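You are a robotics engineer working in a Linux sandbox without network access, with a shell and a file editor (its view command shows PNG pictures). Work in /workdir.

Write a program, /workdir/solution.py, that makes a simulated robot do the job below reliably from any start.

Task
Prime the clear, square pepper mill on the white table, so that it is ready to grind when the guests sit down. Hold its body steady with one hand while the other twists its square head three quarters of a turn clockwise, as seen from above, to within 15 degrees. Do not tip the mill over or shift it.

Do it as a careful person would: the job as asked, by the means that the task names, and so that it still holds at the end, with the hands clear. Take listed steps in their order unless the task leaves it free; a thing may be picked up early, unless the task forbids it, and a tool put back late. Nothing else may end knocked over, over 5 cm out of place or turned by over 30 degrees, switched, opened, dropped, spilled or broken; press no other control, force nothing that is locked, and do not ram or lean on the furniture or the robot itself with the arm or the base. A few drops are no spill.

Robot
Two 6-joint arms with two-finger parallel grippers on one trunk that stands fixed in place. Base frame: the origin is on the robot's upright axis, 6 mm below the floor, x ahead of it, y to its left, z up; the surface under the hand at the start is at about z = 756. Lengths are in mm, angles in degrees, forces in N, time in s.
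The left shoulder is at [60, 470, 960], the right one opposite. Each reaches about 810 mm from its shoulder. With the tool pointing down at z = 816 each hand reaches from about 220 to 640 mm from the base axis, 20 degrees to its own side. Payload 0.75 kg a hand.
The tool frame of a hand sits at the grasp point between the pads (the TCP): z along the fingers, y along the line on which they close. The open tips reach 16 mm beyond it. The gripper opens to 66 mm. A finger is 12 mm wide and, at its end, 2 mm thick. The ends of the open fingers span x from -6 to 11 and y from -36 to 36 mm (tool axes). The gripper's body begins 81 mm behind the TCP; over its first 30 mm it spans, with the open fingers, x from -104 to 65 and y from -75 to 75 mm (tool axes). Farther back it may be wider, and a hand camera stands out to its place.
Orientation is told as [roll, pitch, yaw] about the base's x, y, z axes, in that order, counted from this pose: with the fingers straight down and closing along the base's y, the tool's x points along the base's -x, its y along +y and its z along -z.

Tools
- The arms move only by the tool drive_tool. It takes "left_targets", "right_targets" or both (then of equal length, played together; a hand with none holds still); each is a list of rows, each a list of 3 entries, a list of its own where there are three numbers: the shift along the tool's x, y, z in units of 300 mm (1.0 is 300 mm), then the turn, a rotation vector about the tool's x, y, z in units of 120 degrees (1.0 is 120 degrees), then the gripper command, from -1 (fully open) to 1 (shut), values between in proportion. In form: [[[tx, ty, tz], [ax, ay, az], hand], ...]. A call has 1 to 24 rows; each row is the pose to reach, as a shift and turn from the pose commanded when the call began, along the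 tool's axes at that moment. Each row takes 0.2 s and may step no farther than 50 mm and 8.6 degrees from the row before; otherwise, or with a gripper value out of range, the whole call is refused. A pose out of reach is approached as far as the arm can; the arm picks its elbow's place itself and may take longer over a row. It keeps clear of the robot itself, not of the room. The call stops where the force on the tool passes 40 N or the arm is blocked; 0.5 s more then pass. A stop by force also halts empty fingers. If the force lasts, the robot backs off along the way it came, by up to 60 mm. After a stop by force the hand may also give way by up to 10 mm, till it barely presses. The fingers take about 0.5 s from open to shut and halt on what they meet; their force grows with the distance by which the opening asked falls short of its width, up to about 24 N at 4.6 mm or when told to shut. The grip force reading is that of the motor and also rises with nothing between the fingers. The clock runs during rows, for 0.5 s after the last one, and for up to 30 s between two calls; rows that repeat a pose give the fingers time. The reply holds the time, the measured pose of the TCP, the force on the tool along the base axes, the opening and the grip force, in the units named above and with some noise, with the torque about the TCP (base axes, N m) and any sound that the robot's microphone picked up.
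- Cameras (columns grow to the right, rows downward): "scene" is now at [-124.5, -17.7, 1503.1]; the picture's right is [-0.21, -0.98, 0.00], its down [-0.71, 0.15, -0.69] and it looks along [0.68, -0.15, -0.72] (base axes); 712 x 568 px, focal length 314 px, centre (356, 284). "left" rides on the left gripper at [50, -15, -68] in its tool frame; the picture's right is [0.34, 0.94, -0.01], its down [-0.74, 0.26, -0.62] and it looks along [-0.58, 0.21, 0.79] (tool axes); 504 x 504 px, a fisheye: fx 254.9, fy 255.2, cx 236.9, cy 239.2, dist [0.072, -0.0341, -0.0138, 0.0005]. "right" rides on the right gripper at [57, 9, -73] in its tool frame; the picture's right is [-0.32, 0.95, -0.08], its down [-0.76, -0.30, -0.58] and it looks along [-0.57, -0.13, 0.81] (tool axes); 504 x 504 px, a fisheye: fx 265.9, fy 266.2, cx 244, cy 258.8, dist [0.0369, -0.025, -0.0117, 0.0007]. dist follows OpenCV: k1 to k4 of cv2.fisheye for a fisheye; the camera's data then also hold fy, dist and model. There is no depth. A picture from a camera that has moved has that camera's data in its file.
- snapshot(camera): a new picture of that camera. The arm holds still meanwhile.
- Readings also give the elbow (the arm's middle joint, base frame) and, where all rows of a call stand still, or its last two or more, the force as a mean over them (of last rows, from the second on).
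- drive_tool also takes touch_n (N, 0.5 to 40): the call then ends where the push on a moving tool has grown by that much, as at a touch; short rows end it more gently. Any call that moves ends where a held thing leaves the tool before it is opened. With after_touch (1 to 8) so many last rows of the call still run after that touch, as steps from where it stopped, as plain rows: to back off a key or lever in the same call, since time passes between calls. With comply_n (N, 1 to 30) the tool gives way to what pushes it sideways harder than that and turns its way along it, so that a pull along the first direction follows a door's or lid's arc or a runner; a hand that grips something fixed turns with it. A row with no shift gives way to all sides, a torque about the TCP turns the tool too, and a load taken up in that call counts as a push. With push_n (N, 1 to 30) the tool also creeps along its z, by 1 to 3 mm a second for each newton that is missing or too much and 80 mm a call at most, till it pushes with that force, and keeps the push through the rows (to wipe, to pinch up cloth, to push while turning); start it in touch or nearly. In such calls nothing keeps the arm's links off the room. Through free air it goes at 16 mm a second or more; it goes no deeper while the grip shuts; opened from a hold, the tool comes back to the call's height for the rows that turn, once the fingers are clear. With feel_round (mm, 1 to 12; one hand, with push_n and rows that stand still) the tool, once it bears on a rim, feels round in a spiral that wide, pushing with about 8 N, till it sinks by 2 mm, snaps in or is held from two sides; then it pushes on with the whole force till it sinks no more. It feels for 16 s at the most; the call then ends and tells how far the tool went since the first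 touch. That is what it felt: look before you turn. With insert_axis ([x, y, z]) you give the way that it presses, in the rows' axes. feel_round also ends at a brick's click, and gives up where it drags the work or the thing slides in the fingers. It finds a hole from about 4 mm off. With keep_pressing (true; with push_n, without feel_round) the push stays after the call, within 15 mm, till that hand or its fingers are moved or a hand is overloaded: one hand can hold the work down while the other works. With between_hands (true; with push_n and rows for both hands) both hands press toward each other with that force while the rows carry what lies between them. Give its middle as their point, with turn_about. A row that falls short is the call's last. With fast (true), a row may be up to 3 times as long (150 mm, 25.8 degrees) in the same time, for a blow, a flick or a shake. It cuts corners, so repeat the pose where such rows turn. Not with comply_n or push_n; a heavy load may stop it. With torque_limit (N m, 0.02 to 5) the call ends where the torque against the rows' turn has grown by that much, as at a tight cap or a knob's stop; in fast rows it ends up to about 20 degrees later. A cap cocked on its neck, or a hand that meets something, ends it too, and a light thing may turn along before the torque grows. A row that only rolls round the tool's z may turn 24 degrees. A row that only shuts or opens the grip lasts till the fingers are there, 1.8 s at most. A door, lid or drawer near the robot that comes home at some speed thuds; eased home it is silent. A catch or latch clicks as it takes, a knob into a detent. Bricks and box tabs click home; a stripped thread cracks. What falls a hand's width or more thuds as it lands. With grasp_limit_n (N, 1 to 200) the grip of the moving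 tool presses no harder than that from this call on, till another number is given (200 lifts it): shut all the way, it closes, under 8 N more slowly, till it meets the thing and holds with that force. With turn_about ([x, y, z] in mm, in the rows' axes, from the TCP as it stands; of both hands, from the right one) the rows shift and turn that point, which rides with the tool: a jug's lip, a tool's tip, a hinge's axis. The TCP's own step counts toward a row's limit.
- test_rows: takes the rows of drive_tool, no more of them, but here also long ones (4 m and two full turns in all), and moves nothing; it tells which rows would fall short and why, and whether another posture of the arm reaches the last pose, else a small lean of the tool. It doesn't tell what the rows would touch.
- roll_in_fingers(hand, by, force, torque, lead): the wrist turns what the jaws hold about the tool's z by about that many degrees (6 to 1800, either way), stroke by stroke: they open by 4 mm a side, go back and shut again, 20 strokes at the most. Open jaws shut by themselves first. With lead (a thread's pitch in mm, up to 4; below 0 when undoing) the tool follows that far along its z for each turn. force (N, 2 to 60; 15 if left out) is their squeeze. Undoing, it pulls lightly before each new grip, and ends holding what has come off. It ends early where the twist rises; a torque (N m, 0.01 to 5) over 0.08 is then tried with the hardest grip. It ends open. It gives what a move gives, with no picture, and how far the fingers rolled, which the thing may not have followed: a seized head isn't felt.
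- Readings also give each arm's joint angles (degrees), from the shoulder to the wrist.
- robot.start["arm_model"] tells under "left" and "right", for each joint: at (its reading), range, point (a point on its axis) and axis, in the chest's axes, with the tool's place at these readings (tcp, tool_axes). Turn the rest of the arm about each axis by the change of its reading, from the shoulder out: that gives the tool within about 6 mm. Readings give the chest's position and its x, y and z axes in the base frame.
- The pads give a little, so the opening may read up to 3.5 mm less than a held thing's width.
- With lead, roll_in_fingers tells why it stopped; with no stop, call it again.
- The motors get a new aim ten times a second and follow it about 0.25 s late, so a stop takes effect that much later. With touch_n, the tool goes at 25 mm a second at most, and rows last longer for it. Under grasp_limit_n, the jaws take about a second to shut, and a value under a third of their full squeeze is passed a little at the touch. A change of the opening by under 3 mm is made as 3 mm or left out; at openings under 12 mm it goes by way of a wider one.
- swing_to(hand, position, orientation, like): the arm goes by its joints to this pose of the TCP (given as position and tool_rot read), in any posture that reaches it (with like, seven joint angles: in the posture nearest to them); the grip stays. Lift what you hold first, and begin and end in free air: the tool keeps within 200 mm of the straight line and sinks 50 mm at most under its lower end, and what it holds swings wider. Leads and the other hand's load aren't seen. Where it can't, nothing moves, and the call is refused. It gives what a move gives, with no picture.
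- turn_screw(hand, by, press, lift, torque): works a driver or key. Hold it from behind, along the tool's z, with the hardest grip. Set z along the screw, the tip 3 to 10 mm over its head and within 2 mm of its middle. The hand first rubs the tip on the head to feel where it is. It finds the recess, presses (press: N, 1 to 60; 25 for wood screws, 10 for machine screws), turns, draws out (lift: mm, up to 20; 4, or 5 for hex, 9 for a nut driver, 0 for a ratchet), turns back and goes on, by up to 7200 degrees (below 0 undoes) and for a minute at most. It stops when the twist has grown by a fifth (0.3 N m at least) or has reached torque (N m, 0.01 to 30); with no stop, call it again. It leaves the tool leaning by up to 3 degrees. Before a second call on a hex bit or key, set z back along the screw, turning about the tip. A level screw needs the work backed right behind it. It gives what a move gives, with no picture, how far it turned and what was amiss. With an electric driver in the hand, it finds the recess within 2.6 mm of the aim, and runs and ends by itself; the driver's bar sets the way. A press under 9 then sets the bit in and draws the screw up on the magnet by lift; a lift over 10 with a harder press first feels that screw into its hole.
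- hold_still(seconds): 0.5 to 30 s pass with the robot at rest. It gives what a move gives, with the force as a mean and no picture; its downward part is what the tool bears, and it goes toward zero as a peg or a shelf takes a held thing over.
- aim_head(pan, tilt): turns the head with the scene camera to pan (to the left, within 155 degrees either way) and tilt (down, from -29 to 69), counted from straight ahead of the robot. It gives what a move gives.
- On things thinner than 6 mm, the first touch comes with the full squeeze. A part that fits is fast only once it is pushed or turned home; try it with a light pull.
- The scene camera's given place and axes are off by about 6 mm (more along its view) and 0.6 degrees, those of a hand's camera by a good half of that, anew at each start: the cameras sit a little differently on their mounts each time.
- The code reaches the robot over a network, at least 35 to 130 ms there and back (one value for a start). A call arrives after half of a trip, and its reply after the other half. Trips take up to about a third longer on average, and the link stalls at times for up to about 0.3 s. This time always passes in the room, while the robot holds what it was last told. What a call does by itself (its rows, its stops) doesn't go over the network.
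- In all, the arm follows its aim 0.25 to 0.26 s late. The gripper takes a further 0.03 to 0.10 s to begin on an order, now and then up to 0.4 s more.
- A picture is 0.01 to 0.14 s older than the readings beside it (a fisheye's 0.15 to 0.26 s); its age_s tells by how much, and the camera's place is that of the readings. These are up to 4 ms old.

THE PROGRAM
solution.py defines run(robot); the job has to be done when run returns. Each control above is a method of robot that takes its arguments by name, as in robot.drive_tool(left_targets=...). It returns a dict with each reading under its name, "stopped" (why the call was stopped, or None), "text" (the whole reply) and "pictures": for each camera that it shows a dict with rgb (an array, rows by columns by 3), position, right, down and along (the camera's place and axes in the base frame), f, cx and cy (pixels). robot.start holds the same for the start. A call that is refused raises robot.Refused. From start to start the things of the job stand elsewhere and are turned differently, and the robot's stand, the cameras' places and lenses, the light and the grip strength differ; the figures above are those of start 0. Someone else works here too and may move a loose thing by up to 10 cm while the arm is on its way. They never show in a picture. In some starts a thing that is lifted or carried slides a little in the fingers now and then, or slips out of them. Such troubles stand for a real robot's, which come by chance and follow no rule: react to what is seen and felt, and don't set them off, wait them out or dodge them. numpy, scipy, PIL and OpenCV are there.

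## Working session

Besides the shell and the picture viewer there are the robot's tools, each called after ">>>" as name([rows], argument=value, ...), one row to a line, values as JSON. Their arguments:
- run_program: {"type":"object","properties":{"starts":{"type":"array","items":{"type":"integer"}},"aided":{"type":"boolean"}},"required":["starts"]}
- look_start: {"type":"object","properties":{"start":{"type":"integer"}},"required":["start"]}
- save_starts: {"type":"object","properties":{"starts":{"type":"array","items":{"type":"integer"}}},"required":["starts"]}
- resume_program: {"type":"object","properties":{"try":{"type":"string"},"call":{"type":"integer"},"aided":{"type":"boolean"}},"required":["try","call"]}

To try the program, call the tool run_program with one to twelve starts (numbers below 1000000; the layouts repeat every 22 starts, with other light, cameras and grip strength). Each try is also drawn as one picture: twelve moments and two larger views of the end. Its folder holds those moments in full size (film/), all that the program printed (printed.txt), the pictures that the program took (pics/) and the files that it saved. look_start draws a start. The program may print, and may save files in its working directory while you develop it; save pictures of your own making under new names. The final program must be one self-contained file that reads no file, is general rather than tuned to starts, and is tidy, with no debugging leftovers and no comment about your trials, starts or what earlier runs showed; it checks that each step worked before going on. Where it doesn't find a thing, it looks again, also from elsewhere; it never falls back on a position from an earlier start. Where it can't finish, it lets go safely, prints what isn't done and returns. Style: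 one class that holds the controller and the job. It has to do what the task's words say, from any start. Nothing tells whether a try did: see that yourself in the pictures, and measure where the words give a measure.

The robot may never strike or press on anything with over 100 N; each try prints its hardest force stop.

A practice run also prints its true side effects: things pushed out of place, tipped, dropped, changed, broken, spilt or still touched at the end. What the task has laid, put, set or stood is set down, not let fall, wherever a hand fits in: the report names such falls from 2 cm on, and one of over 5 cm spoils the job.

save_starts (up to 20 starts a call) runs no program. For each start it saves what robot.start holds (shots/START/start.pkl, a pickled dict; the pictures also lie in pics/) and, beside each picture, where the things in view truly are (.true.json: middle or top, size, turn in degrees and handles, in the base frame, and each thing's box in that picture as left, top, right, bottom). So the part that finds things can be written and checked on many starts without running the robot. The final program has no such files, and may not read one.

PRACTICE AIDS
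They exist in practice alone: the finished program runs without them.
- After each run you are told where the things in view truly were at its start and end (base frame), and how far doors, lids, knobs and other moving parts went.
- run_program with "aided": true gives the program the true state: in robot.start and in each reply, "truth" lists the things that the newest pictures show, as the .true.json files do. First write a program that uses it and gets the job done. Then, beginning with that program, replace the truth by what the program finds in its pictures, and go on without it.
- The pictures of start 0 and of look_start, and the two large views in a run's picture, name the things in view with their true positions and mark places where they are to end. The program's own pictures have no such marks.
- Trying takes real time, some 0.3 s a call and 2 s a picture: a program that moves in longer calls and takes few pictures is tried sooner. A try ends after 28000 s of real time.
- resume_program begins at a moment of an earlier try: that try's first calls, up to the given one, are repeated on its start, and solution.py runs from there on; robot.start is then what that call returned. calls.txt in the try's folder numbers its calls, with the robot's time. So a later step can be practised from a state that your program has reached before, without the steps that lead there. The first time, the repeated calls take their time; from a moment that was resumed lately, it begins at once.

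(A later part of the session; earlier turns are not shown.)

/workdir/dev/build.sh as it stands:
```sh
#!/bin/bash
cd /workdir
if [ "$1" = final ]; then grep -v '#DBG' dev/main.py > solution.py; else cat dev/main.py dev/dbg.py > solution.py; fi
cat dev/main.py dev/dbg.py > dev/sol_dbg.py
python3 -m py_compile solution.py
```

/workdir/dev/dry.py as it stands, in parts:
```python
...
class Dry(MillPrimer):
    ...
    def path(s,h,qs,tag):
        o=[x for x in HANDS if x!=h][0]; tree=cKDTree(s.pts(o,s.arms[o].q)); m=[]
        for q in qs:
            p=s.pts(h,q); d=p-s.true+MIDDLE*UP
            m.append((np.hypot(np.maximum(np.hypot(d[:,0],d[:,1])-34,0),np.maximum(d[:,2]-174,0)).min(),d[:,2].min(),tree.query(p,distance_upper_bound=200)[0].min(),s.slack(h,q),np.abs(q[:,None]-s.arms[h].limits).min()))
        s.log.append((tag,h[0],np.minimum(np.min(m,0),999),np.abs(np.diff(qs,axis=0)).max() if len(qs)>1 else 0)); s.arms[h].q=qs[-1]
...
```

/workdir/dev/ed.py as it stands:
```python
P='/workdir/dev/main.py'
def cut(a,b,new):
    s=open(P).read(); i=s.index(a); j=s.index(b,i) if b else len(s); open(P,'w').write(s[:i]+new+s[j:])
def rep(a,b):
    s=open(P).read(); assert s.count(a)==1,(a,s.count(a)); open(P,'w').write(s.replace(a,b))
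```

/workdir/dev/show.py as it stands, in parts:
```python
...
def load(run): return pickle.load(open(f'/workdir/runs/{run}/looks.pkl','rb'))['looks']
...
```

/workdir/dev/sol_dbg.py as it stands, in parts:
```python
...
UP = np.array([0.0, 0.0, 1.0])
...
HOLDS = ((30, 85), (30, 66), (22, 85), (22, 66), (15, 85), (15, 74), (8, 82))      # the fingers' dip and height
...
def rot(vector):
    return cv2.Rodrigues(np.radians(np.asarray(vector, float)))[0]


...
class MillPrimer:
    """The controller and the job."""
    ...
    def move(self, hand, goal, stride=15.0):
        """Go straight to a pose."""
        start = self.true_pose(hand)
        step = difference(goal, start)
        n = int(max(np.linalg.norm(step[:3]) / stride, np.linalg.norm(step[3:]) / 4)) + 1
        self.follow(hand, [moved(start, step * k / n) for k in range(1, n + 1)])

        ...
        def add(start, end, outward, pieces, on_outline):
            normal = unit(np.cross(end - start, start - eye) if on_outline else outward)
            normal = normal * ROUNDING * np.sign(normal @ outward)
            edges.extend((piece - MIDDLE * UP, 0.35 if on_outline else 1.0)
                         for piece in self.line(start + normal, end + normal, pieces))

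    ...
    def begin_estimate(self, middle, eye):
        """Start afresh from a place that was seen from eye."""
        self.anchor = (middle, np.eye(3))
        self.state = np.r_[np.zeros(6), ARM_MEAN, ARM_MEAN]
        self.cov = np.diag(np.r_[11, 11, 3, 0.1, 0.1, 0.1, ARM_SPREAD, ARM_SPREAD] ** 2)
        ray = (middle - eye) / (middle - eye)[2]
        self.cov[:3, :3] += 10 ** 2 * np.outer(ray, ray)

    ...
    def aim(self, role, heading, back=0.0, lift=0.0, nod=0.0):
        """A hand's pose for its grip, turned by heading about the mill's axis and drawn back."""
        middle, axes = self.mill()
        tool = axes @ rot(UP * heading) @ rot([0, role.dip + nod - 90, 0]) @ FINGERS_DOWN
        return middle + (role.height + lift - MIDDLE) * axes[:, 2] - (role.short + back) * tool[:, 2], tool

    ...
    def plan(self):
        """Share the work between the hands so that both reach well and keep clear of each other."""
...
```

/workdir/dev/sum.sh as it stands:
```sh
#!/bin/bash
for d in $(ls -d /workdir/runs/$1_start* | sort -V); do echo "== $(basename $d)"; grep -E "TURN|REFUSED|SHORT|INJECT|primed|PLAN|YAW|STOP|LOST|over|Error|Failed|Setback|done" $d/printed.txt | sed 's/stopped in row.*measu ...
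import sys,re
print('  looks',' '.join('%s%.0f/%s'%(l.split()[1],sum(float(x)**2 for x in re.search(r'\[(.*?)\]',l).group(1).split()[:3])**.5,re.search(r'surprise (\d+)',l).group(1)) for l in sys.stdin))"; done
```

```bash
cd /workdir && sed -n '/    def look(self/,$p' solution.py
```

```text
    def look(self, hand, fingers=False):
        """Find the mill with a hand's camera and learn from that; returns the picture."""
        self.read(self.robot.hold_still(seconds=0.7))
        pic = self.picture(hand)
        if fingers:
            self.sight_fingers(pic)
        self.mask_hands(pic)
        guess, jac = self.expected(pic)
        cov = jac @ self.cov @ jac.T
        fit = self.fit_core(pic, guess, 2 * cov + np.diag([4, 4, 2, 1, 1, 1]) ** 2)
        if fit is None:
            raise self.Setback(f"the {hand} camera doesn't show the mill")
        pic.mill, info = fit
        depth = 0.015 * (pic.mill[0] - pic.place)
        pic.scatter = 2 * np.linalg.inv(info + 0.01 * np.eye(6))
        pic.scatter[:3, :3] += np.outer(depth, depth)
        noise = pic.scatter + np.diag([0.7, 0.7, 0.7, 0.4, 0.4, 0.4]) ** 2
        miss = difference(pic.mill, guess)
        surprise = miss @ np.linalg.solve(cov + noise, miss)
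        if surprise > 20 + 10 * self.setbacks:
            raise self.Setback("the mill isn't where it was expected")
        self.correct(jac, miss, noise * max(1, surprise / 15))
        pic.scatter = np.linalg.inv(np.linalg.inv(pic.scatter) + np.diag([0, 0, 0, 0.3, 0.3, 2]))
        return pic

    # ------------------------------------------------------------- finding the mill

    def spot(self, pic):
        """The mill's middle in a picture of the scene camera, or None."""
        places = block(np.arange(-300, 1000, 6), np.arange(-1400, 1400, 6), (TABLE_HEIGHT + MIDDLE,))
        across = unit(np.cross(places - pic.place, UP))
        at = self.project(pic, places - 15 * UP + np.array([0, -30, 30])[:, None, None] * across)
        shade = self.pixel(pic.log, at)
        white = np.quantile(pic.log, 0.97) - 0.7
        beside = shade[1:].min(0)
        places = places[self.pixel(pic.usable, at).all(0) & (beside > shade[0] + 0.35) & (beside > white)]
        if not len(places):
            return None
        places = (places[:, None] + block((-1.5, 1.5), (-1.5, 1.5), (0,))).reshape(-1, 3)
        score = sum(self.core_score(pic, places, UP, gap) for gap in (5, 9)) / 2
        for place in self.unconfirmed:
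            score[np.linalg.norm(places - place, axis=1) < 40] -= 0.07
        return places[score.argmax()] if score.max() > 0.38 else None

    def find_mill(self):
        """Find the mill with the scene camera; if need be with the head turned about."""
        self.park()
        for pan, tilt in (self.robot.start["head pan, tilt"], (0, 48), (-45, 40), (45, 40), (-85, 35), (85, 35)):
            self.robot.aim_head(pan=pan, tilt=tilt)
            self.read(self.robot.hold_still(seconds=0.5))
            pic = self.picture("scene")
            self.mask_hands(pic)
            middle = self.spot(pic)
            if middle is not None:
                self.unconfirmed.append(middle)
                self.begin_estimate(middle, pic.place)
                return
        raise self.Failed("the mill isn't to be seen")

    def outward(self, hand):
        """The bearing from a shoulder to the mill."""
        return bearing(self.mill()[0] - self.arms[hand].points[1])

    def lookout(self, hand, aside, away, above, dip):
        """A pose from which a hand looks down on the mill, turned to its own side by aside."""
        toward = rot(UP * (self.outward(hand) + (aside if hand == "right" else -aside)))
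        return self.mill()[0] + toward @ [-away, 0, above], toward @ rot([0, dip - 90, 0]) @ FINGERS_DOWN

    def survey(self):
        """Look down on the mill from several sides, to learn how its body and its head are turned."""
        for hand in HANDS:
            if np.linalg.norm(self.mill()[0] - self.arms[hand].points[1]) > 850:
                raise self.Failed(f"the mill stands beyond the {hand} arm's reach and may not be shifted")
        veer = 8 * (self.setbacks % 3)      # other views after a setback
        self.swing_both({hand: self.lookout(hand, veer, 150, 190, 70) for hand in HANDS})
        pics = [self.look(hand, fingers=True) for hand in HANDS]
        for hand, watcher in (HANDS, HANDS[::-1]):
            for aside in (-15, 30):
                self.swing(hand, self.lookout(hand, veer + aside, 115, 160, 55))
                pics.append(self.look(hand, fingers=True))
            self.look(watcher)
        self.unconfirmed.clear()
        off = wrap(YAWS - YAWS[:, None] - self.head_start + self.turned, 90)
        merits = sum(self.yaw_merits(pic) for pic in pics) - np.minimum((off / 4) ** 2, 6)
        body, head = np.unravel_index(merits.argmax(), merits.shape)
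        if merits.max() - merits[np.abs(wrap(YAWS - YAWS[body], 90)) > 12].max() < 3:
            raise self.Setback("the mill's faces don't show clearly")
        self.anchor = (self.anchor[0], self.anchor[1] @ rot(UP * YAWS[body]))
        if self.touched:
            self.turned -= off[body, head]
        elif abs(off[body, head]) > 6:
            self.head_start += off[body, head]

    # -------------------------------------------------------------------- planning

    def aim(self, role, heading, back=0.0, lift=0.0, nod=0.0):
        """A hand's pose for its grip, turned by heading about the mill's axis and drawn back."""
        middle, axes = self.mill()
        tool = axes @ rot(UP * heading) @ rot([0, role.dip + nod - 90, 0]) @ FINGERS_DOWN
        return middle + (role.height + lift - MIDDLE) * axes[:, 2] - (role.short + back) * tool[:, 2], tool

    def ease(self, hand, q):
        """How far an arm is from its full stretch and its joints' ends, in mm or the like."""
        if q is None:
            return -np.inf
        return min(self.slack(hand, q) - 8, 6 * (np.abs(q[:, None] - self.arms[hand].limits).min() - 1.5))

    def clears_stand(self, hand, pose):
        points = np.concatenate(self.hand_parts(hand)) @ pose[1].T + pose[0]
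        return np.all((points[:, 0] > STAND_FRONT) | (points[:, 2] > STAND_TOP))

    def holds(self, hand):
        """The ways in which a hand can hold the body."""
        yaw = bearing(self.mill()[1][:, 0])
        for heading in (0, 90, 180, 270):
            if abs(wrap(yaw + heading - self.outward(hand))) > 90:
                continue
            for (dip, height), short in product(HOLDS, (5, 11)):
                role = SimpleNamespace(hand=hand, heading=heading, dip=dip, height=height, short=short)
                role.q = self.posture(hand, self.aim(role, heading))
                ease = self.ease(hand, role.q)
                if ease > 0 and abs(role.q[4]) > 12 and self.clears_stand(hand, self.aim(role, heading, 120)):
                    role.cost = 15 / ease + 0.03 * short - 0.01 * dip
                    yield role

    def twists(self, hand):
        """The arcs through which a hand can carry the head: from the heading end + span down to end."""
        straight = wrap(self.outward(hand) - bearing(self.mill()[1][:, 0]))
        headings = {i: 5 * (round(straight / 5) + i) for i in range(-22, 23)}
        for dip, (short, span) in product((32, 24, 15), ((6, 90), (12, 80))):
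            role = SimpleNamespace(hand=hand, dip=dip, height=148 - 0.15 * dip, short=short, span=span)
            joints = {0: self.posture(hand, self.aim(role, headings[0]))}
            if joints[0] is None or abs(joints[0][4]) < 10:
                continue
            for i in sorted(headings, key=abs)[1:]:
                last = joints[i - np.sign(i)]
                free = last is not None and self.clears_stand(hand, self.aim(role, headings[i], *LOW_VIEW))
                joints[i] = self.joints_for(hand, self.aim(role, headings[i]), last) if free else None
            eases = {i: self.ease(hand, q) for i, q in joints.items()}
            for i, end in headings.items():
                ease = min(eases.get(i + k, 0) for k in range(span // 5 + 1))
                if ease > 0:
                    cost = 30 / ease + 8 / (abs(joints[0][4]) - 5) + 0.3 * (end % 90 != 0) + 0.1 * (90 - span)
                    yield SimpleNamespace(**vars(role), end=end, q=joints[i], cost=cost)

    def plan(self):
        """Share the work between the hands so that both reach well and keep clear of each other."""
        plans = []
        for holder, twister in (HANDS, HANDS[::-1]):
            tree, cloud = cKDTree(self.hand_cloud(holder)), self.hand_cloud(twister)
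            pairs = product(list(self.holds(holder)), list(self.twists(twister)))
            for hold, twist in sorted(pairs, key=lambda pair: pair[0].cost + pair[1].cost):
                if plans and hold.cost + twist.cost + 0.7 > min(plan[0] for plan in plans):
                    break
                side = wrap(hold.heading - twist.end - twist.span / 2)
                if abs(side) < twist.span / 2 + 55:
                    continue
                place, axes = self.aim(hold, hold.heading)
                nearest = self.aim(twist, twist.end + twist.span * (side > 0))
                points = (cloud @ nearest[1].T + nearest[0] - place) @ axes
                gap = min(tree.query(points, distance_upper_bound=50)[0].min(), 50)
                if gap > 10:
                    plans.append((hold.cost + twist.cost + 30 / (gap - 8), hold, twist))
        if not plans:
            raise self.Setback("the hands can't both get at the mill where it stands")
        self.hold, self.twist = min(plans, key=lambda plan: plan[0])[1:3]

    # --------------------------------------------------------------------- the job

    def heading(self):
        """The twisting hand's heading about the mill's axis, within half a turn of the strokes' end."""
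        across = self.true_pose(self.twist.hand)[1][:, 1] @ self.mill()[1]
        return self.twist.end + wrap(bearing(across) - 90 - self.twist.end)

    def circle(self, heading, *stand_off):
        """Take the open twisting hand round the mill to a heading."""
        first = self.heading()
        headings = np.linspace(first, heading, int(abs(heading - first) / 5) + 2)[1:]
        self.follow(self.twist.hand, [self.aim(self.twist, h, *stand_off) for h in headings])

    def take_hold(self):
        """Bring both hands up and grip the body. Whichever hand waits watches that the mill stays put."""
        hold, twist = self.hold, self.twist
        self.swing(hold.hand, self.aim(hold, hold.heading, 160, 10, 10), hold.q)
        self.look(twist.hand)
        self.look(hold.hand)
        self.move(hold.hand, self.aim(hold, hold.heading, 120))
        self.look(hold.hand)
        self.swing(twist.hand, self.aim(twist, twist.end, 160, -20), twist.q)
        self.look(twist.hand)
        self.move(twist.hand, self.aim(twist, twist.end, *LOW_VIEW))
        for share in (0, 0.5, 1):
            self.circle(twist.end + share * twist.span, *LOW_VIEW)
            self.look(twist.hand)
        self.look(hold.hand)
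        self.arms[hold.hand].close_by = True
        self.move(hold.hand, self.aim(hold, hold.heading, 60))
        self.look(twist.hand)
        self.look(hold.hand)
        self.settle(hold.hand, self.aim(hold, hold.heading, 45))
        self.grip(hold, hold.heading)
        self.loosen(3 * self.true_pose(hold.hand)[1][:, 1])
        with suppress(self.Setback):        # the core may not show against the holding hand
            self.look(twist.hand)
        self.move(twist.hand, self.aim(twist, twist.end + twist.span, 110))

    def grip(self, role, heading):
        """Slide the open fingers over the mill from close by and shut them."""
        self.settle(role.hand, self.aim(role, heading), 7)
        self.set_grip(role.hand, SHUT)
        self.check_grips()

    def check_grips(self):
        """Shut fingers must lie flat on two sides of the mill."""
        for hand, arm in self.arms.items():
            width = self.reading[hand + "_grip_width"]
            if arm.grip == SHUT and abs(width - 2 * HALF_WIDTH) > 5:
                raise self.Setback(f"the {hand} hand's grip is {width:.0f} mm wide")

    def stroke(self):
        """Grip the head, carry it round as far as the arc or the job allows, and open the fingers.

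        An arc of less than a quarter turn is made up for by gripping the head a little askew.
        """
        twist, to_go = self.twist, TURN - self.turned
        skew = (90 - twist.span) / 2
        lowest = twist.end + 4 - skew
        face = lowest + (self.head_start - self.turned - lowest) % 90
        first = min(np.clip(twist.end + to_go, face, face + skew), twist.end + twist.span)
        last = np.clip(first - to_go, twist.end, first + 30)
        self.arms[twist.hand].close_by = self.touched = True
        if self.distance(twist.hand) > 30 or abs(first - self.heading()) > 20:
            self.draw_back(twist.hand, 70)
            self.move(twist.hand, self.aim(twist, self.heading(), 65))
            self.circle(first, 65)
            self.settle(twist.hand, self.aim(twist, first, 45))
        self.grip(twist, first)
        place, axes = self.true_pose(twist.hand)
        pivot = self.mill()[0] + (twist.height - MIDDLE) * UP
        pivot -= (pivot - place) @ axes[:, 1] * axes[:, 1]
        begun = self.heading()
        turns = [rot(UP * angle) for angle in np.linspace(0, last - begun, int(abs(last - begun) / 3) + 2)[1:]]
        try:
            for k in range(0, len(turns), 11):
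                self.follow(twist.hand, [(pivot + turn @ (place - pivot), turn @ axes) for turn in turns[k:k + 11]])
                self.check_grips()
        finally:
            self.turned += begun - self.heading()
        self.set_grip(twist.hand, OPEN)

    def distance(self, hand):
        """How far a hand's grasp point is from the mill's axis."""
        return np.linalg.norm((self.true_pose(hand)[0] - self.mill()[0])[:2])

    def draw_back(self, hand, distance):
        """Draw an open hand straight back, until it is about this far from the mill's axis."""
        place, axes = self.true_pose(hand)
        if self.distance(hand) < distance:
            self.move(hand, (place - (distance - self.distance(hand)) * axes[:, 2], axes), 8)

    def let_go(self):
        """Take the hands off the mill, the holding one last."""
        for role in (self.twist, self.hold):
            if role and self.arms[role.hand].close_by:
                if self.arms[role.hand].grip == SHUT:
                    self.set_grip(role.hand, OPEN)
                self.draw_back(role.hand, 170)
                self.arms[role.hand].close_by = False

    def park(self):
        """Raise the hands to the sides, out of the way and out of the scene camera's view."""
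        axes = rot([0, -20, 0]) @ FINGERS_DOWN
        self.swing_both({hand: (np.array([320.0, y, 1120]), axes) for hand, y in zip(HANDS, (330, -330))})

    def work(self):
        """Look at the mill and do what is left of the job, until a look shows that it is done."""
        found = False
        for _ in range(7):
            try:
                self.let_go()
                if not found:
                    self.find_mill()
                found = True
                self.survey()
                if abs(self.turned - TURN) < TOLERANCE - 5:
                    return
                self.plan()
                self.take_hold()
                for _ in range(9):
                    if abs(self.turned - TURN) > 4:
                        self.stroke()
                self.loosen([5, 0, 0], [0, 5, 0])
            except (self.Setback, self.robot.Refused) as trouble:
                print(f"Starting over: {trouble}.")
                self.setbacks += 1
                found = False
        raise self.Failed("it went wrong too often")

    def run(self):
        try:
            self.work()
            print(f"The mill is primed: its head is turned {self.turned:.0f} degrees clockwise.")
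        except self.Failed as trouble:
            print(f"Not done: {trouble}. The head is turned {self.turned:.0f} of {TURN:.0f} degrees.")
        for _ in range(3):
            try:
                self.let_go()
                self.park()
                return
            except (self.Setback, self.robot.Refused) as trouble:
                print(f"The hands aren't clear yet: {trouble}.")


def run(robot):
    MillPrimer(robot).run()
```

```bash
cd /workdir && cat > dev/feas.py <<'EOF'
import os; os.environ['OMP_NUM_THREADS']=os.environ['OPENBLAS_NUM_THREADS']='1'
import sys,json; sys.path.insert(0,'/workdir/dev')
import sol_dbg
from sol_dbg import *
from multiprocessing import Pool
sol_dbg.dbg_plan=lambda *a:None
def one(a):
    i,d,dy=a
    s=pickle.load(open(f'/workdir/shots/{i}/start.pkl','rb')); t=json.load(open(f'/workdir/shots/{i}/pics/000_scene.true.json'))['things'][0]
    j=MillPrimer(SimpleNamespace(start=s)); true=np.r_[np.add(t['centre'][:2],d),t['foot_top_z'][0]+65]
    j.begin_estimate(true,np.array([0,0,1500.])); j.anchor=(true,rot(UP*(t['yaw']+dy)))
    try: j.plan(); return '%s%d/%d:%.0f|%d/%d:%.0f'%(j.hold.hand[0],j.hold.dip,j.hold.short,j.hold.ease,j.twist.dip,j.twist.span,j.twist.ease)
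    except j.Setback: return 'NONE'
if __name__=='__main__':
    with Pool() as P:
        for i in (5,8,17,7,14,12):
            print(i,*P.map(one,[(i,d,dy) for d in ((20,0),(12,16),(12,-16)) for dy in (-3,3)]))
EOF
python3 dev/feas.py; cd dev; python3 - <<'EOF'
from ed import *
rep('((6, 90), (12, 80))','((6, 90), (12, 80), (14, 70))')
rep('product(HOLDS, (5, 11))','product(HOLDS, (5, 11, 17))')
rep('role.cost = 15 / ease + 0.03 * short - 0.01 * dip','role.cost = 15 / ease + 0.002 * short ** 2 - 0.01 * dip')
rep('0.1 * (90 - span)','0.01 * (90 - span) ** 2')
rep('self.move(hold.hand, self.aim(hold, hold.heading, 120))','self.move(hold.hand, self.aim(hold, hold.heading, 120, 15))')
EOF
cd ..; bash dev/build.sh final; echo; python3 dev/feas.py
```

```text
5 l8/5:180|15/80:17 r15/11:38|24/80:44 l8/5:177|15/80:11 r22/11:22|32/80:46 l8/5:180|15/80:34 l8/5:183|15/80:31
8 r15/5:165|15/80:21 l22/11:14|15/90:103 l22/11:15|15/90:108 l22/5:33|15/90:122 r15/5:172|15/80:10 l15/11:8|15/90:102
17 l8/11:44|15/80:2 NONE l8/11:59|15/80:0 NONE l8/11:44|15/80:16 l8/11:59|15/80:14
7 l8/11:65|15/80:26 l8/11:78|15/80:23 l8/11:79|15/80:25 l8/11:91|15/80:22 l8/11:64|15/80:40 l8/11:76|15/80:21
14 l8/11:22|15/90:34 l8/5:37|15/80:34 l8/11:40|15/90:34 l8/5:54|15/80:33 l15/11:31|15/90:33 l8/11:40|15/90:29
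12 r8/5:23|15/90:34 r15/11:23|15/90:54 r15/11:32|15/90:46 r15/11:16|15/90:67 r8/5:43|15/90:36 r8/5:29|15/90:56

5 l8/5:180|15/80:17 r15/11:38|24/80:44 l8/5:177|15/80:11 r22/11:22|32/80:46 l8/5:180|15/80:34 l8/5:183|15/80:31
8 r15/5:165|15/80:21 l22/17:22|15/90:103 l22/17:21|15/90:108 l22/5:33|15/90:122 r15/5:172|15/80:10 l22/17:12|15/90:127
17 l8/5:39|15/70:17 l8/11:60|15/70:14 l8/5:54|15/70:15 l8/11:73|15/70:13 l8/11:44|15/80:16 l8/17:64|15/80:14
7 l8/11:65|15/80:26 l8/17:83|15/80:23 l8/5:74|15/80:25 l8/17:95|15/80:22 l8/5:59|15/80:24 l8/17:81|15/80:37
14 l8/11:22|15/90:34 l8/5:37|15/80:34 l8/11:40|15/90:34 l8/5:54|15/80:33 l15/11:31|15/90:33 l8/11:40|15/90:29
12 r8/5:23|15/90:34 r15/11:23|15/90:54 r15/11:32|15/90:46 r15/17:24|15/90:67 r8/5:43|15/90:36 r8/5:29|15/90:56
```

```bash
cd /workdir/dev && python3 - <<'EOF'
from ed import *
rep('0.002 * short ** 2','(short / 17) ** 3')
EOF
cd .. && bash dev/build.sh && cat >> solution.py <<'EOF'

Base = MillPrimer
class MillPrimer(Base):
    """force the rarely chosen plans"""
    def key(s): return int([t for t in s.reading['truth'] if t['name'] == 'pepper mill'][0]['centre'][0])
    def plan(s):
        s.force = {573: (lambda r: r.short == 17, lambda r: r.span == 70), 424: (lambda r: r.hand == 'right', lambda r: True),
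                   397: (lambda r: r.hand == 'right', lambda r: True), 510: (lambda r: r.dip == 15 and r.short == 17, lambda r: True),
                   475: (lambda r: r.hand == 'right', lambda r: True), 426: (lambda r: r.dip == 30, lambda r: r.dip == 32)}.get(s.key())
        try: super().plan()
        except s.Setback:
            print('INJECT not possible'); s.force = None; super().plan()
    def holds(s, hand): return [r for r in super().holds(hand) if not s.force or s.force[0](r)]
    def twists(s, hand): return [r for r in super().twists(hand) if not s.force or s.force[1](r)]
EOF
```

```text
(no output)
```

>>> run_program(starts=[61,52,49,56,47,45], aided=true)

```text
start 61: the program ran to its end; ended at 218 s after 143 calls; force stops 0; side effects: none; picture: runs/013_start61/film.png
truly, at the start (base frame, mm): pepper mill middle [573.0, 33.0, 819.0], turned 18.0 degrees; pepper mill head middle [573.0, 33.0, 898.0], turned to 0.0 degrees (shut 0.0, open 360.0); napkin middle [491.0, -202.0, 777.0], its own corners [[536.0, -294.0, 790.0], [435.0, -286.0, 782.0], [437.0, -282.0, 797.0], [516.0, -296.0, 797.0]], 18% lying open; square plate middle [488.0, -204.0, 769.0], turned -3.0 degrees
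truly, at the end (base frame, mm): pepper mill middle [575.0, 34.0, 819.0], turned 17.0 degrees; pepper mill head middle [575.0, 34.0, 898.0], turned to 271.8 degrees (shut 0.0, open 360.0); napkin middle [491.0, -202.0, 777.0], its own corners [[536.0, -294.0, 790.0], [435.0, -286.0, 782.0], [437.0, -282.0, 797.0], [516.0, -296.0, 797.0]], 18% lying open; square plate middle [488.0, -204.0, 769.0], turned -3.0 degrees
truly, parts that move: pepper mill head turns from 0 (shut) to 360 (open) degrees: 0 at the start, -0.3 to 271.8 on the way, 271.8 at the end

start 52: the program ran to its end; ended at 220 s after 140 calls; force stops 0; side effects: none; picture: runs/013_start52/film.png
truly, at the start (base frame, mm): pepper mill middle [424.0, -132.0, 810.0], turned 82.0 degrees; pepper mill head middle [424.0, -132.0, 890.0], turned to -0.0 degrees (shut 0.0, open 360.0); napkin middle [419.0, -399.0, 769.0], its own corners [[468.0, -489.0, 782.0], [367.0, -485.0, 774.0], [368.0, -482.0, 789.0], [448.0, -491.0, 788.0]], 18% lying open; square plate middle [416.0, -401.0, 761.0], turned 0.0 degrees; paper place mat middle [459.0, -374.0, 749.0], its own corners [[214.0, -521.0, 750.0], [666.0, -548.0, 750.0], [696.0, -233.0, 751.0], [244.0, -206.0, 750.0]], 100% lying open
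truly, at the end (base frame, mm): pepper mill middle [425.0, -132.0, 810.0], turned 82.0 degrees; pepper mill head middle [425.0, -132.0, 890.0], turned to 270.0 degrees (shut 0.0, open 360.0); napkin middle [419.0, -399.0, 769.0], its own corners [[468.0, -489.0, 782.0], [367.0, -485.0, 774.0], [368.0, -482.0, 789.0], [448.0, -491.0, 788.0]], 18% lying open; square plate middle [416.0, -401.0, 761.0], turned 0.0 degrees; paper place mat middle [459.0, -374.0, 749.0], its own corners [[214.0, -521.0, 750.0], [666.0, -548.0, 750.0], [696.0, -233.0, 751.0], [244.0, -206.0, 750.0]], 100% lying open
truly, parts that move: pepper mill head turns from 0 (shut) to 360 (open) degrees: -0 at the start, -0 to 270 on the way, 270 at the end

start 49: the program ran to its end; ended at 375 s after 263 calls; force stops 0; side effects: none; picture: runs/013_start49/film.png
truly, at the start (base frame, mm): pepper mill middle [397.0, 151.0, 816.0], turned 25.0 degrees; pepper mill head middle [397.0, 151.0, 896.0], turned to 0.0 degrees (shut 0.0, open 360.0)
truly, at the end (base frame, mm): pepper mill middle [397.0, 151.0, 816.0], turned 25.0 degrees; pepper mill head middle [397.0, 151.0, 896.0], turned to 0.0 degrees (shut 0.0, open 360.0); napkin middle [465.0, -280.0, 775.0], its own corners [[528.0, -360.0, 788.0], [428.0, -374.0, 780.0], [429.0, -370.0, 795.0], [510.0, -366.0, 794.0]], 18% lying open; square plate middle [463.0, -282.0, 767.0], turned 10.0 degrees; paper place mat middle [500.0, -249.0, 755.0], its own corners [[283.0, -434.0, 756.0], [734.0, -385.0, 756.0], [711.0, -70.0, 757.0], [261.0, -119.0, 756.0]], 100% lying open
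truly, parts that move: pepper mill head turns from 0 (shut) to 360 (open) degrees: 0 at the start, 0 to 0 on the way, 0 at the end

start 56: the program ran to its end; ended at 189 s after 119 calls; force stops 0; side effects: none; picture: runs/013_start56/film.png
truly, at the start (base frame, mm): pepper mill middle [510.0, 94.0, 820.0], turned 75.0 degrees; pepper mill head middle [510.0, 94.0, 900.0], turned to 0.0 degrees (shut 0.0, open 360.0)
truly, at the end (base frame, mm): pepper mill middle [510.0, 95.0, 820.0], turned 76.0 degrees; pepper mill head middle [510.0, 95.0, 900.0], turned to 268.0 degrees (shut 0.0, open 360.0); napkin middle [488.0, -389.0, 779.0], its own corners [[535.0, -480.0, 791.0], [434.0, -475.0, 783.0], [436.0, -471.0, 799.0], [516.0, -483.0, 798.0]], 18% lying open; square plate middle [485.0, -391.0, 771.0], turned -1.0 degrees; paper place mat middle [529.0, -366.0, 759.0], its own corners [[281.0, -507.0, 760.0], [732.0, -544.0, 760.0], [769.0, -230.0, 761.0], [318.0, -193.0, 760.0]], 100% lying open
truly, parts that move: pepper mill head turns from 0 (shut) to 360 (open) degrees: 0 at the start, 0 to 268 on the way, 268 at the end

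start 47: the program ran to its end; ended at 220 s after 141 calls; force stops 0; side effects: none; picture: runs/013_start47/film.png
truly, at the start (base frame, mm): pepper mill middle [475.0, 9.0, 820.0], turned -65.0 degrees; pepper mill head middle [475.0, 9.0, 900.0], turned to 0.0 degrees (shut 0.0, open 360.0)
truly, at the end (base frame, mm): pepper mill middle [476.0, 8.0, 820.0], turned -65.0 degrees; pepper mill head middle [476.0, 8.0, 900.0], turned to 271.8 degrees (shut 0.0, open 360.0); napkin middle [570.0, -353.0, 778.0], its own corners [[633.0, -434.0, 791.0], [532.0, -447.0, 783.0], [533.0, -443.0, 798.0], [614.0, -440.0, 798.0]], 18% lying open; square plate middle [567.0, -356.0, 770.0], turned 10.0 degrees
truly, parts that move: pepper mill head turns from 0 (shut) to 360 (open) degrees: 0 at the start, -0.1 to 271.8 on the way, 271.8 at the end

start 45: the program ran to its end; ended at 206 s after 126 calls; force stops 0; side effects: none; picture: runs/013_start45/film.png
truly, at the start (base frame, mm): pepper mill middle [426.0, 120.0, 815.0], turned -98.0 degrees; pepper mill head middle [426.0, 120.0, 895.0], turned to -0.0 degrees (shut 0.0, open 360.0); napkin middle [429.0, -309.0, 774.0], its own corners [[489.0, -392.0, 787.0], [388.0, -402.0, 778.0], [389.0, -398.0, 794.0], [470.0, -397.0, 793.0]], 18% lying open; square plate middle [426.0, -311.0, 766.0], turned 8.0 degrees
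truly, at the end (base frame, mm): pepper mill middle [424.0, 120.0, 815.0], turned -97.0 degrees; pepper mill head middle [424.0, 120.0, 895.0], turned to 269.7 degrees (shut 0.0, open 360.0); napkin middle [429.0, -309.0, 774.0], its own corners [[489.0, -392.0, 787.0], [388.0, -402.0, 778.0], [389.0, -398.0, 794.0], [470.0, -397.0, 793.0]], 18% lying open; square plate middle [426.0, -311.0, 766.0], turned 8.0 degrees; paper place mat middle [465.0, -279.0, 754.0], its own corners [[241.0, -457.0, 755.0], [693.0, -424.0, 755.0], [682.0, -108.0, 756.0], [230.0, -141.0, 755.0]], 100% lying open
truly, parts that move: pepper mill head turns from 0 (shut) to 360 (open) degrees: -0 at the start, -0.1 to 269.7 on the way, 269.7 at the end
```

```bash
cd /workdir && bash dev/build.sh final && bash dev/sum.sh 013 | grep -v YAW | cut -c1-230; grep -m1 -B3 "Starting over" runs/013_start49/printed.txt | cut -c1-700; grep -h STROKE runs/013_start61/printed.txt | cut -c1-130
```

```text
== 013_start45
PLAN cost 3.18 hold right hd 82 dip 30/66/5 ease 56 q [ 50  57  64 -94 -28  75] | twist dip 32 span 90 end -118 (70) ease 108 bend -19 gap 23
The mill is primed: its head is turned 270 degrees clockwise.
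  looks l20/2 r14/1 l4/0 l2/0 r3/0 r7/3 r6/3 l1/0 l1/0 r6/3 r2/2 l5/1 l1/0 l1/0 l2/2 r1/0 l1/0 r2/0 l1/0 l2/0 r6/1 l3/1 l1/0 r5/1 r3/1 r1/1 l1/0
== 013_start47
PLAN cost 11.24 hold right hd 25 dip 8/82/17 ease 103 q [ 60  51  90  43 -50 -30] | twist dip 15 span 70 end -115 (40) ease 20 bend -34 gap 15
The mill is primed: its head is turned 270 degrees clockwise.
  looks l21/2 r27/3 l1/0 l2/0 r2/2 r9/3 r4/2 l0/0 l0/0 r7/1 r1/1 l5/2 l1/0 l3/3 l1/0 r0/0 l1/0 r2/2 l1/0 l2/0 r4/2 l2/0 l2/1 r4/1 r2/1 r1/1 l2/0
== 013_start49
PLAN cost 6.13 hold right hd 27 dip 22/85/11 ease 40 q [ 72  60  57  93 -40 -71] | twist dip 32 span 80 end -138 (15) ease 49 bend -24 gap 17
Starting over: the left arm can't reach far enough.
PLAN cost 6.44 hold right hd 25 dip 22/85/11 ease 34 q [ 72  61  54  96 -43 -73] | twist dip 32 span 80 end -140 (15) ease 35 bend -24 gap 17
Starting over: the left arm can't reach far enough.
PLAN cost 6.47 hold right hd 25 dip 22/85/11 ease 32 q [ 72  62  53  97 -43 -74] | twist dip 32 span 80 end -140 (15) ease 35 bend -24 gap 17
Starting over: the left arm can't reach far enough.
PLAN cost 6.13 hold right hd 28 dip 22/85/11 ease 40 q [ 72  60  57  93 -40 -71] | twist dip 32 span 80 end -137 (15) ease 49 bend -24 gap 17
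Starting over: the left arm can't reach far enough.
PLAN cost 6.42 hold right hd 25 dip 22/85/11 ease 34 q [ 72  61  54  96 -43 -73] | twist dip 32 span 80 end -140 (15) ease 36 bend -24 gap 17
Starting over: the left arm can't reach far enough.
PLAN cost 6.44 hold right hd 25 dip 22/85/11 ease 33 q [ 72  62  53  97 -43 -73] | twist dip 32 span 80 end -140 (15) ease 35 bend -24 gap 17
Starting over: the left arm can't reach far enough.
PLAN cost 6.14 hold right hd 27 dip 22/85/11 ease 39 q [ 71  60  56  93 -40 -71] | twist dip 32 span 80 end -138 (15) ease 49 bend -24 gap 17
Starting over: the left arm can't reach far enough.
Not done: it went wrong too often. The head is turned 0 of 270 degrees.
  looks l15/1 r19/1 l11/2 l2/0 r2/1 r4/0 r5/1 l1/0 l1/0 r0/0 r1/0 l15/1 r17/1 l10/2 l2/0 r4/1 r3/0 r2/1 l1/0 l0/0 r1/0 r1/0 l19/2 r15/1 l8/3 l2/0 r2/1 r4/1 r3/1 l0/0 l0/0 r3/1 r1/0 l15/2 r20/1 l11/2 l2/0 r2/1 r4/1 r4/1 l1/0 l1/0 r
== 013_start52
PLAN cost 3.85 hold right hd 82 dip 15/74/5 ease 163 q [ 22  41 114 -65 -65  20] | twist dip 15 span 80 end -98 (0) ease 29 bend -21 gap 30
The mill is primed: its head is turned 270 degrees clockwise.
  looks l34/2 r15/1 l5/1 l6/2 r3/0 r6/2 r4/2 l1/0 l0/0 r4/1 r1/0 l1/1 l0/0 l2/1 l2/1 r0/0 l1/0 r2/1 l2/0 l3/0 r3/0 l1/0 l1/1 r3/0 r1/0 r2/0 l1/0
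== 013_start56
PLAN cost 3.54 hold right hd 77 dip 15/74/17 ease 45 q [ 41  60  63 -65 -39  51] | twist dip 15 span 90 end -103 (0) ease 68 bend -35 gap 26
The mill is primed: its head is turned 270 degrees clockwise.
  looks l33/3 r7/0 l10/3 l4/1 r0/0 r3/1 r3/1 l1/0 l1/0 r5/1 r1/0 l8/1 l0/0 l2/1 l3/1 r0/0 l2/0 r1/0 l1/0 l2/0 r3/0 l1/0 l1/0 r3/0 r1/0 r0/0 l0/0
== 013_start61
PLAN cost 8.14 hold left hd -75 dip 8/82/17 ease 62 q [ 25  58  73 -61 -55  41] | twist dip 15 span 70 end 10 (85) ease 39 bend -21 gap 30
The mill is primed: its head is turned 270 degrees clockwise.
  looks l11/1 r13/2 l4/1 l6/2 r0/0 r1/0 r5/2 l3/0 r1/0 l4/0 l1/0 r6/1 r2/0 r2/1 r2/0 l1/0 r1/0 l2/2 r3/1 l1/0 r0/0 l0/0 l2/1 r1/1 r2/2 r0/0 l2/0
 look r #10 miss [  0.1  -0.3   0.2   0.2   0.2  -0.0] surprise 0 core 0.58 0.58
 move r t 45.5 err [  1.6  -1.9  -1.9  -0.1   0.3  -0.4] dq [ -0.2   0.0   0.2   0.3  -0.0   0.0] -+---+ w 66.0 66.0 F 16 MILL [397, 151, 816] yaw 25.0 tilt 0 head 0.0
 look r #11 miss [  0.9  -0.1   0.0  -0.1   0.2   0.0] surprise 0 core 0.54 0.50
Starting over: the left arm can't reach far enough.
STROKE face 5.0 first 15.0 begun 14.9 last 0.0 now -0.1 turned 15.0 50.7 MILL [574, 33, 819] yaw 17.0 tilt 0 head 14.5
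STROKE face 80.0 first 70.0 begun 70.1 last 0.0 now 0.0 turned 85.1 52.4 MILL [576, 35, 819] yaw 17.0 tilt 0 head 86.3
STROKE face 9.9 first 19.9 begun 19.9 last 0.0 now 0.0 turned 104.9 51.0 MILL [576, 35, 819] yaw 17.0 tilt 1 head 105.1
STROKE face 80.1 first 70.0 begun 70.2 last 0.0 now 0.1 turned 175.0 52.1 MILL [576, 35, 819] yaw 17.0 tilt 0 head 176.8
STROKE face 10.0 first 20.0 begun 20.2 last 0.0 now -0.1 turned 195.3 51.1 MILL [575, 34, 819] yaw 17.0 tilt 0 head 195.4
STROKE face 79.7 first 70.0 begun 69.7 last 0.0 now -0.1 turned 265.1 51.9 MILL [576, 35, 819] yaw 17.0 tilt 0 head 267.3
STROKE face 9.9 first 9.9 begun 9.6 last 5.0 now 4.8 turned 269.9 49.3 MILL [575, 34, 819] yaw 17.0 tilt 0 head 271.6
```

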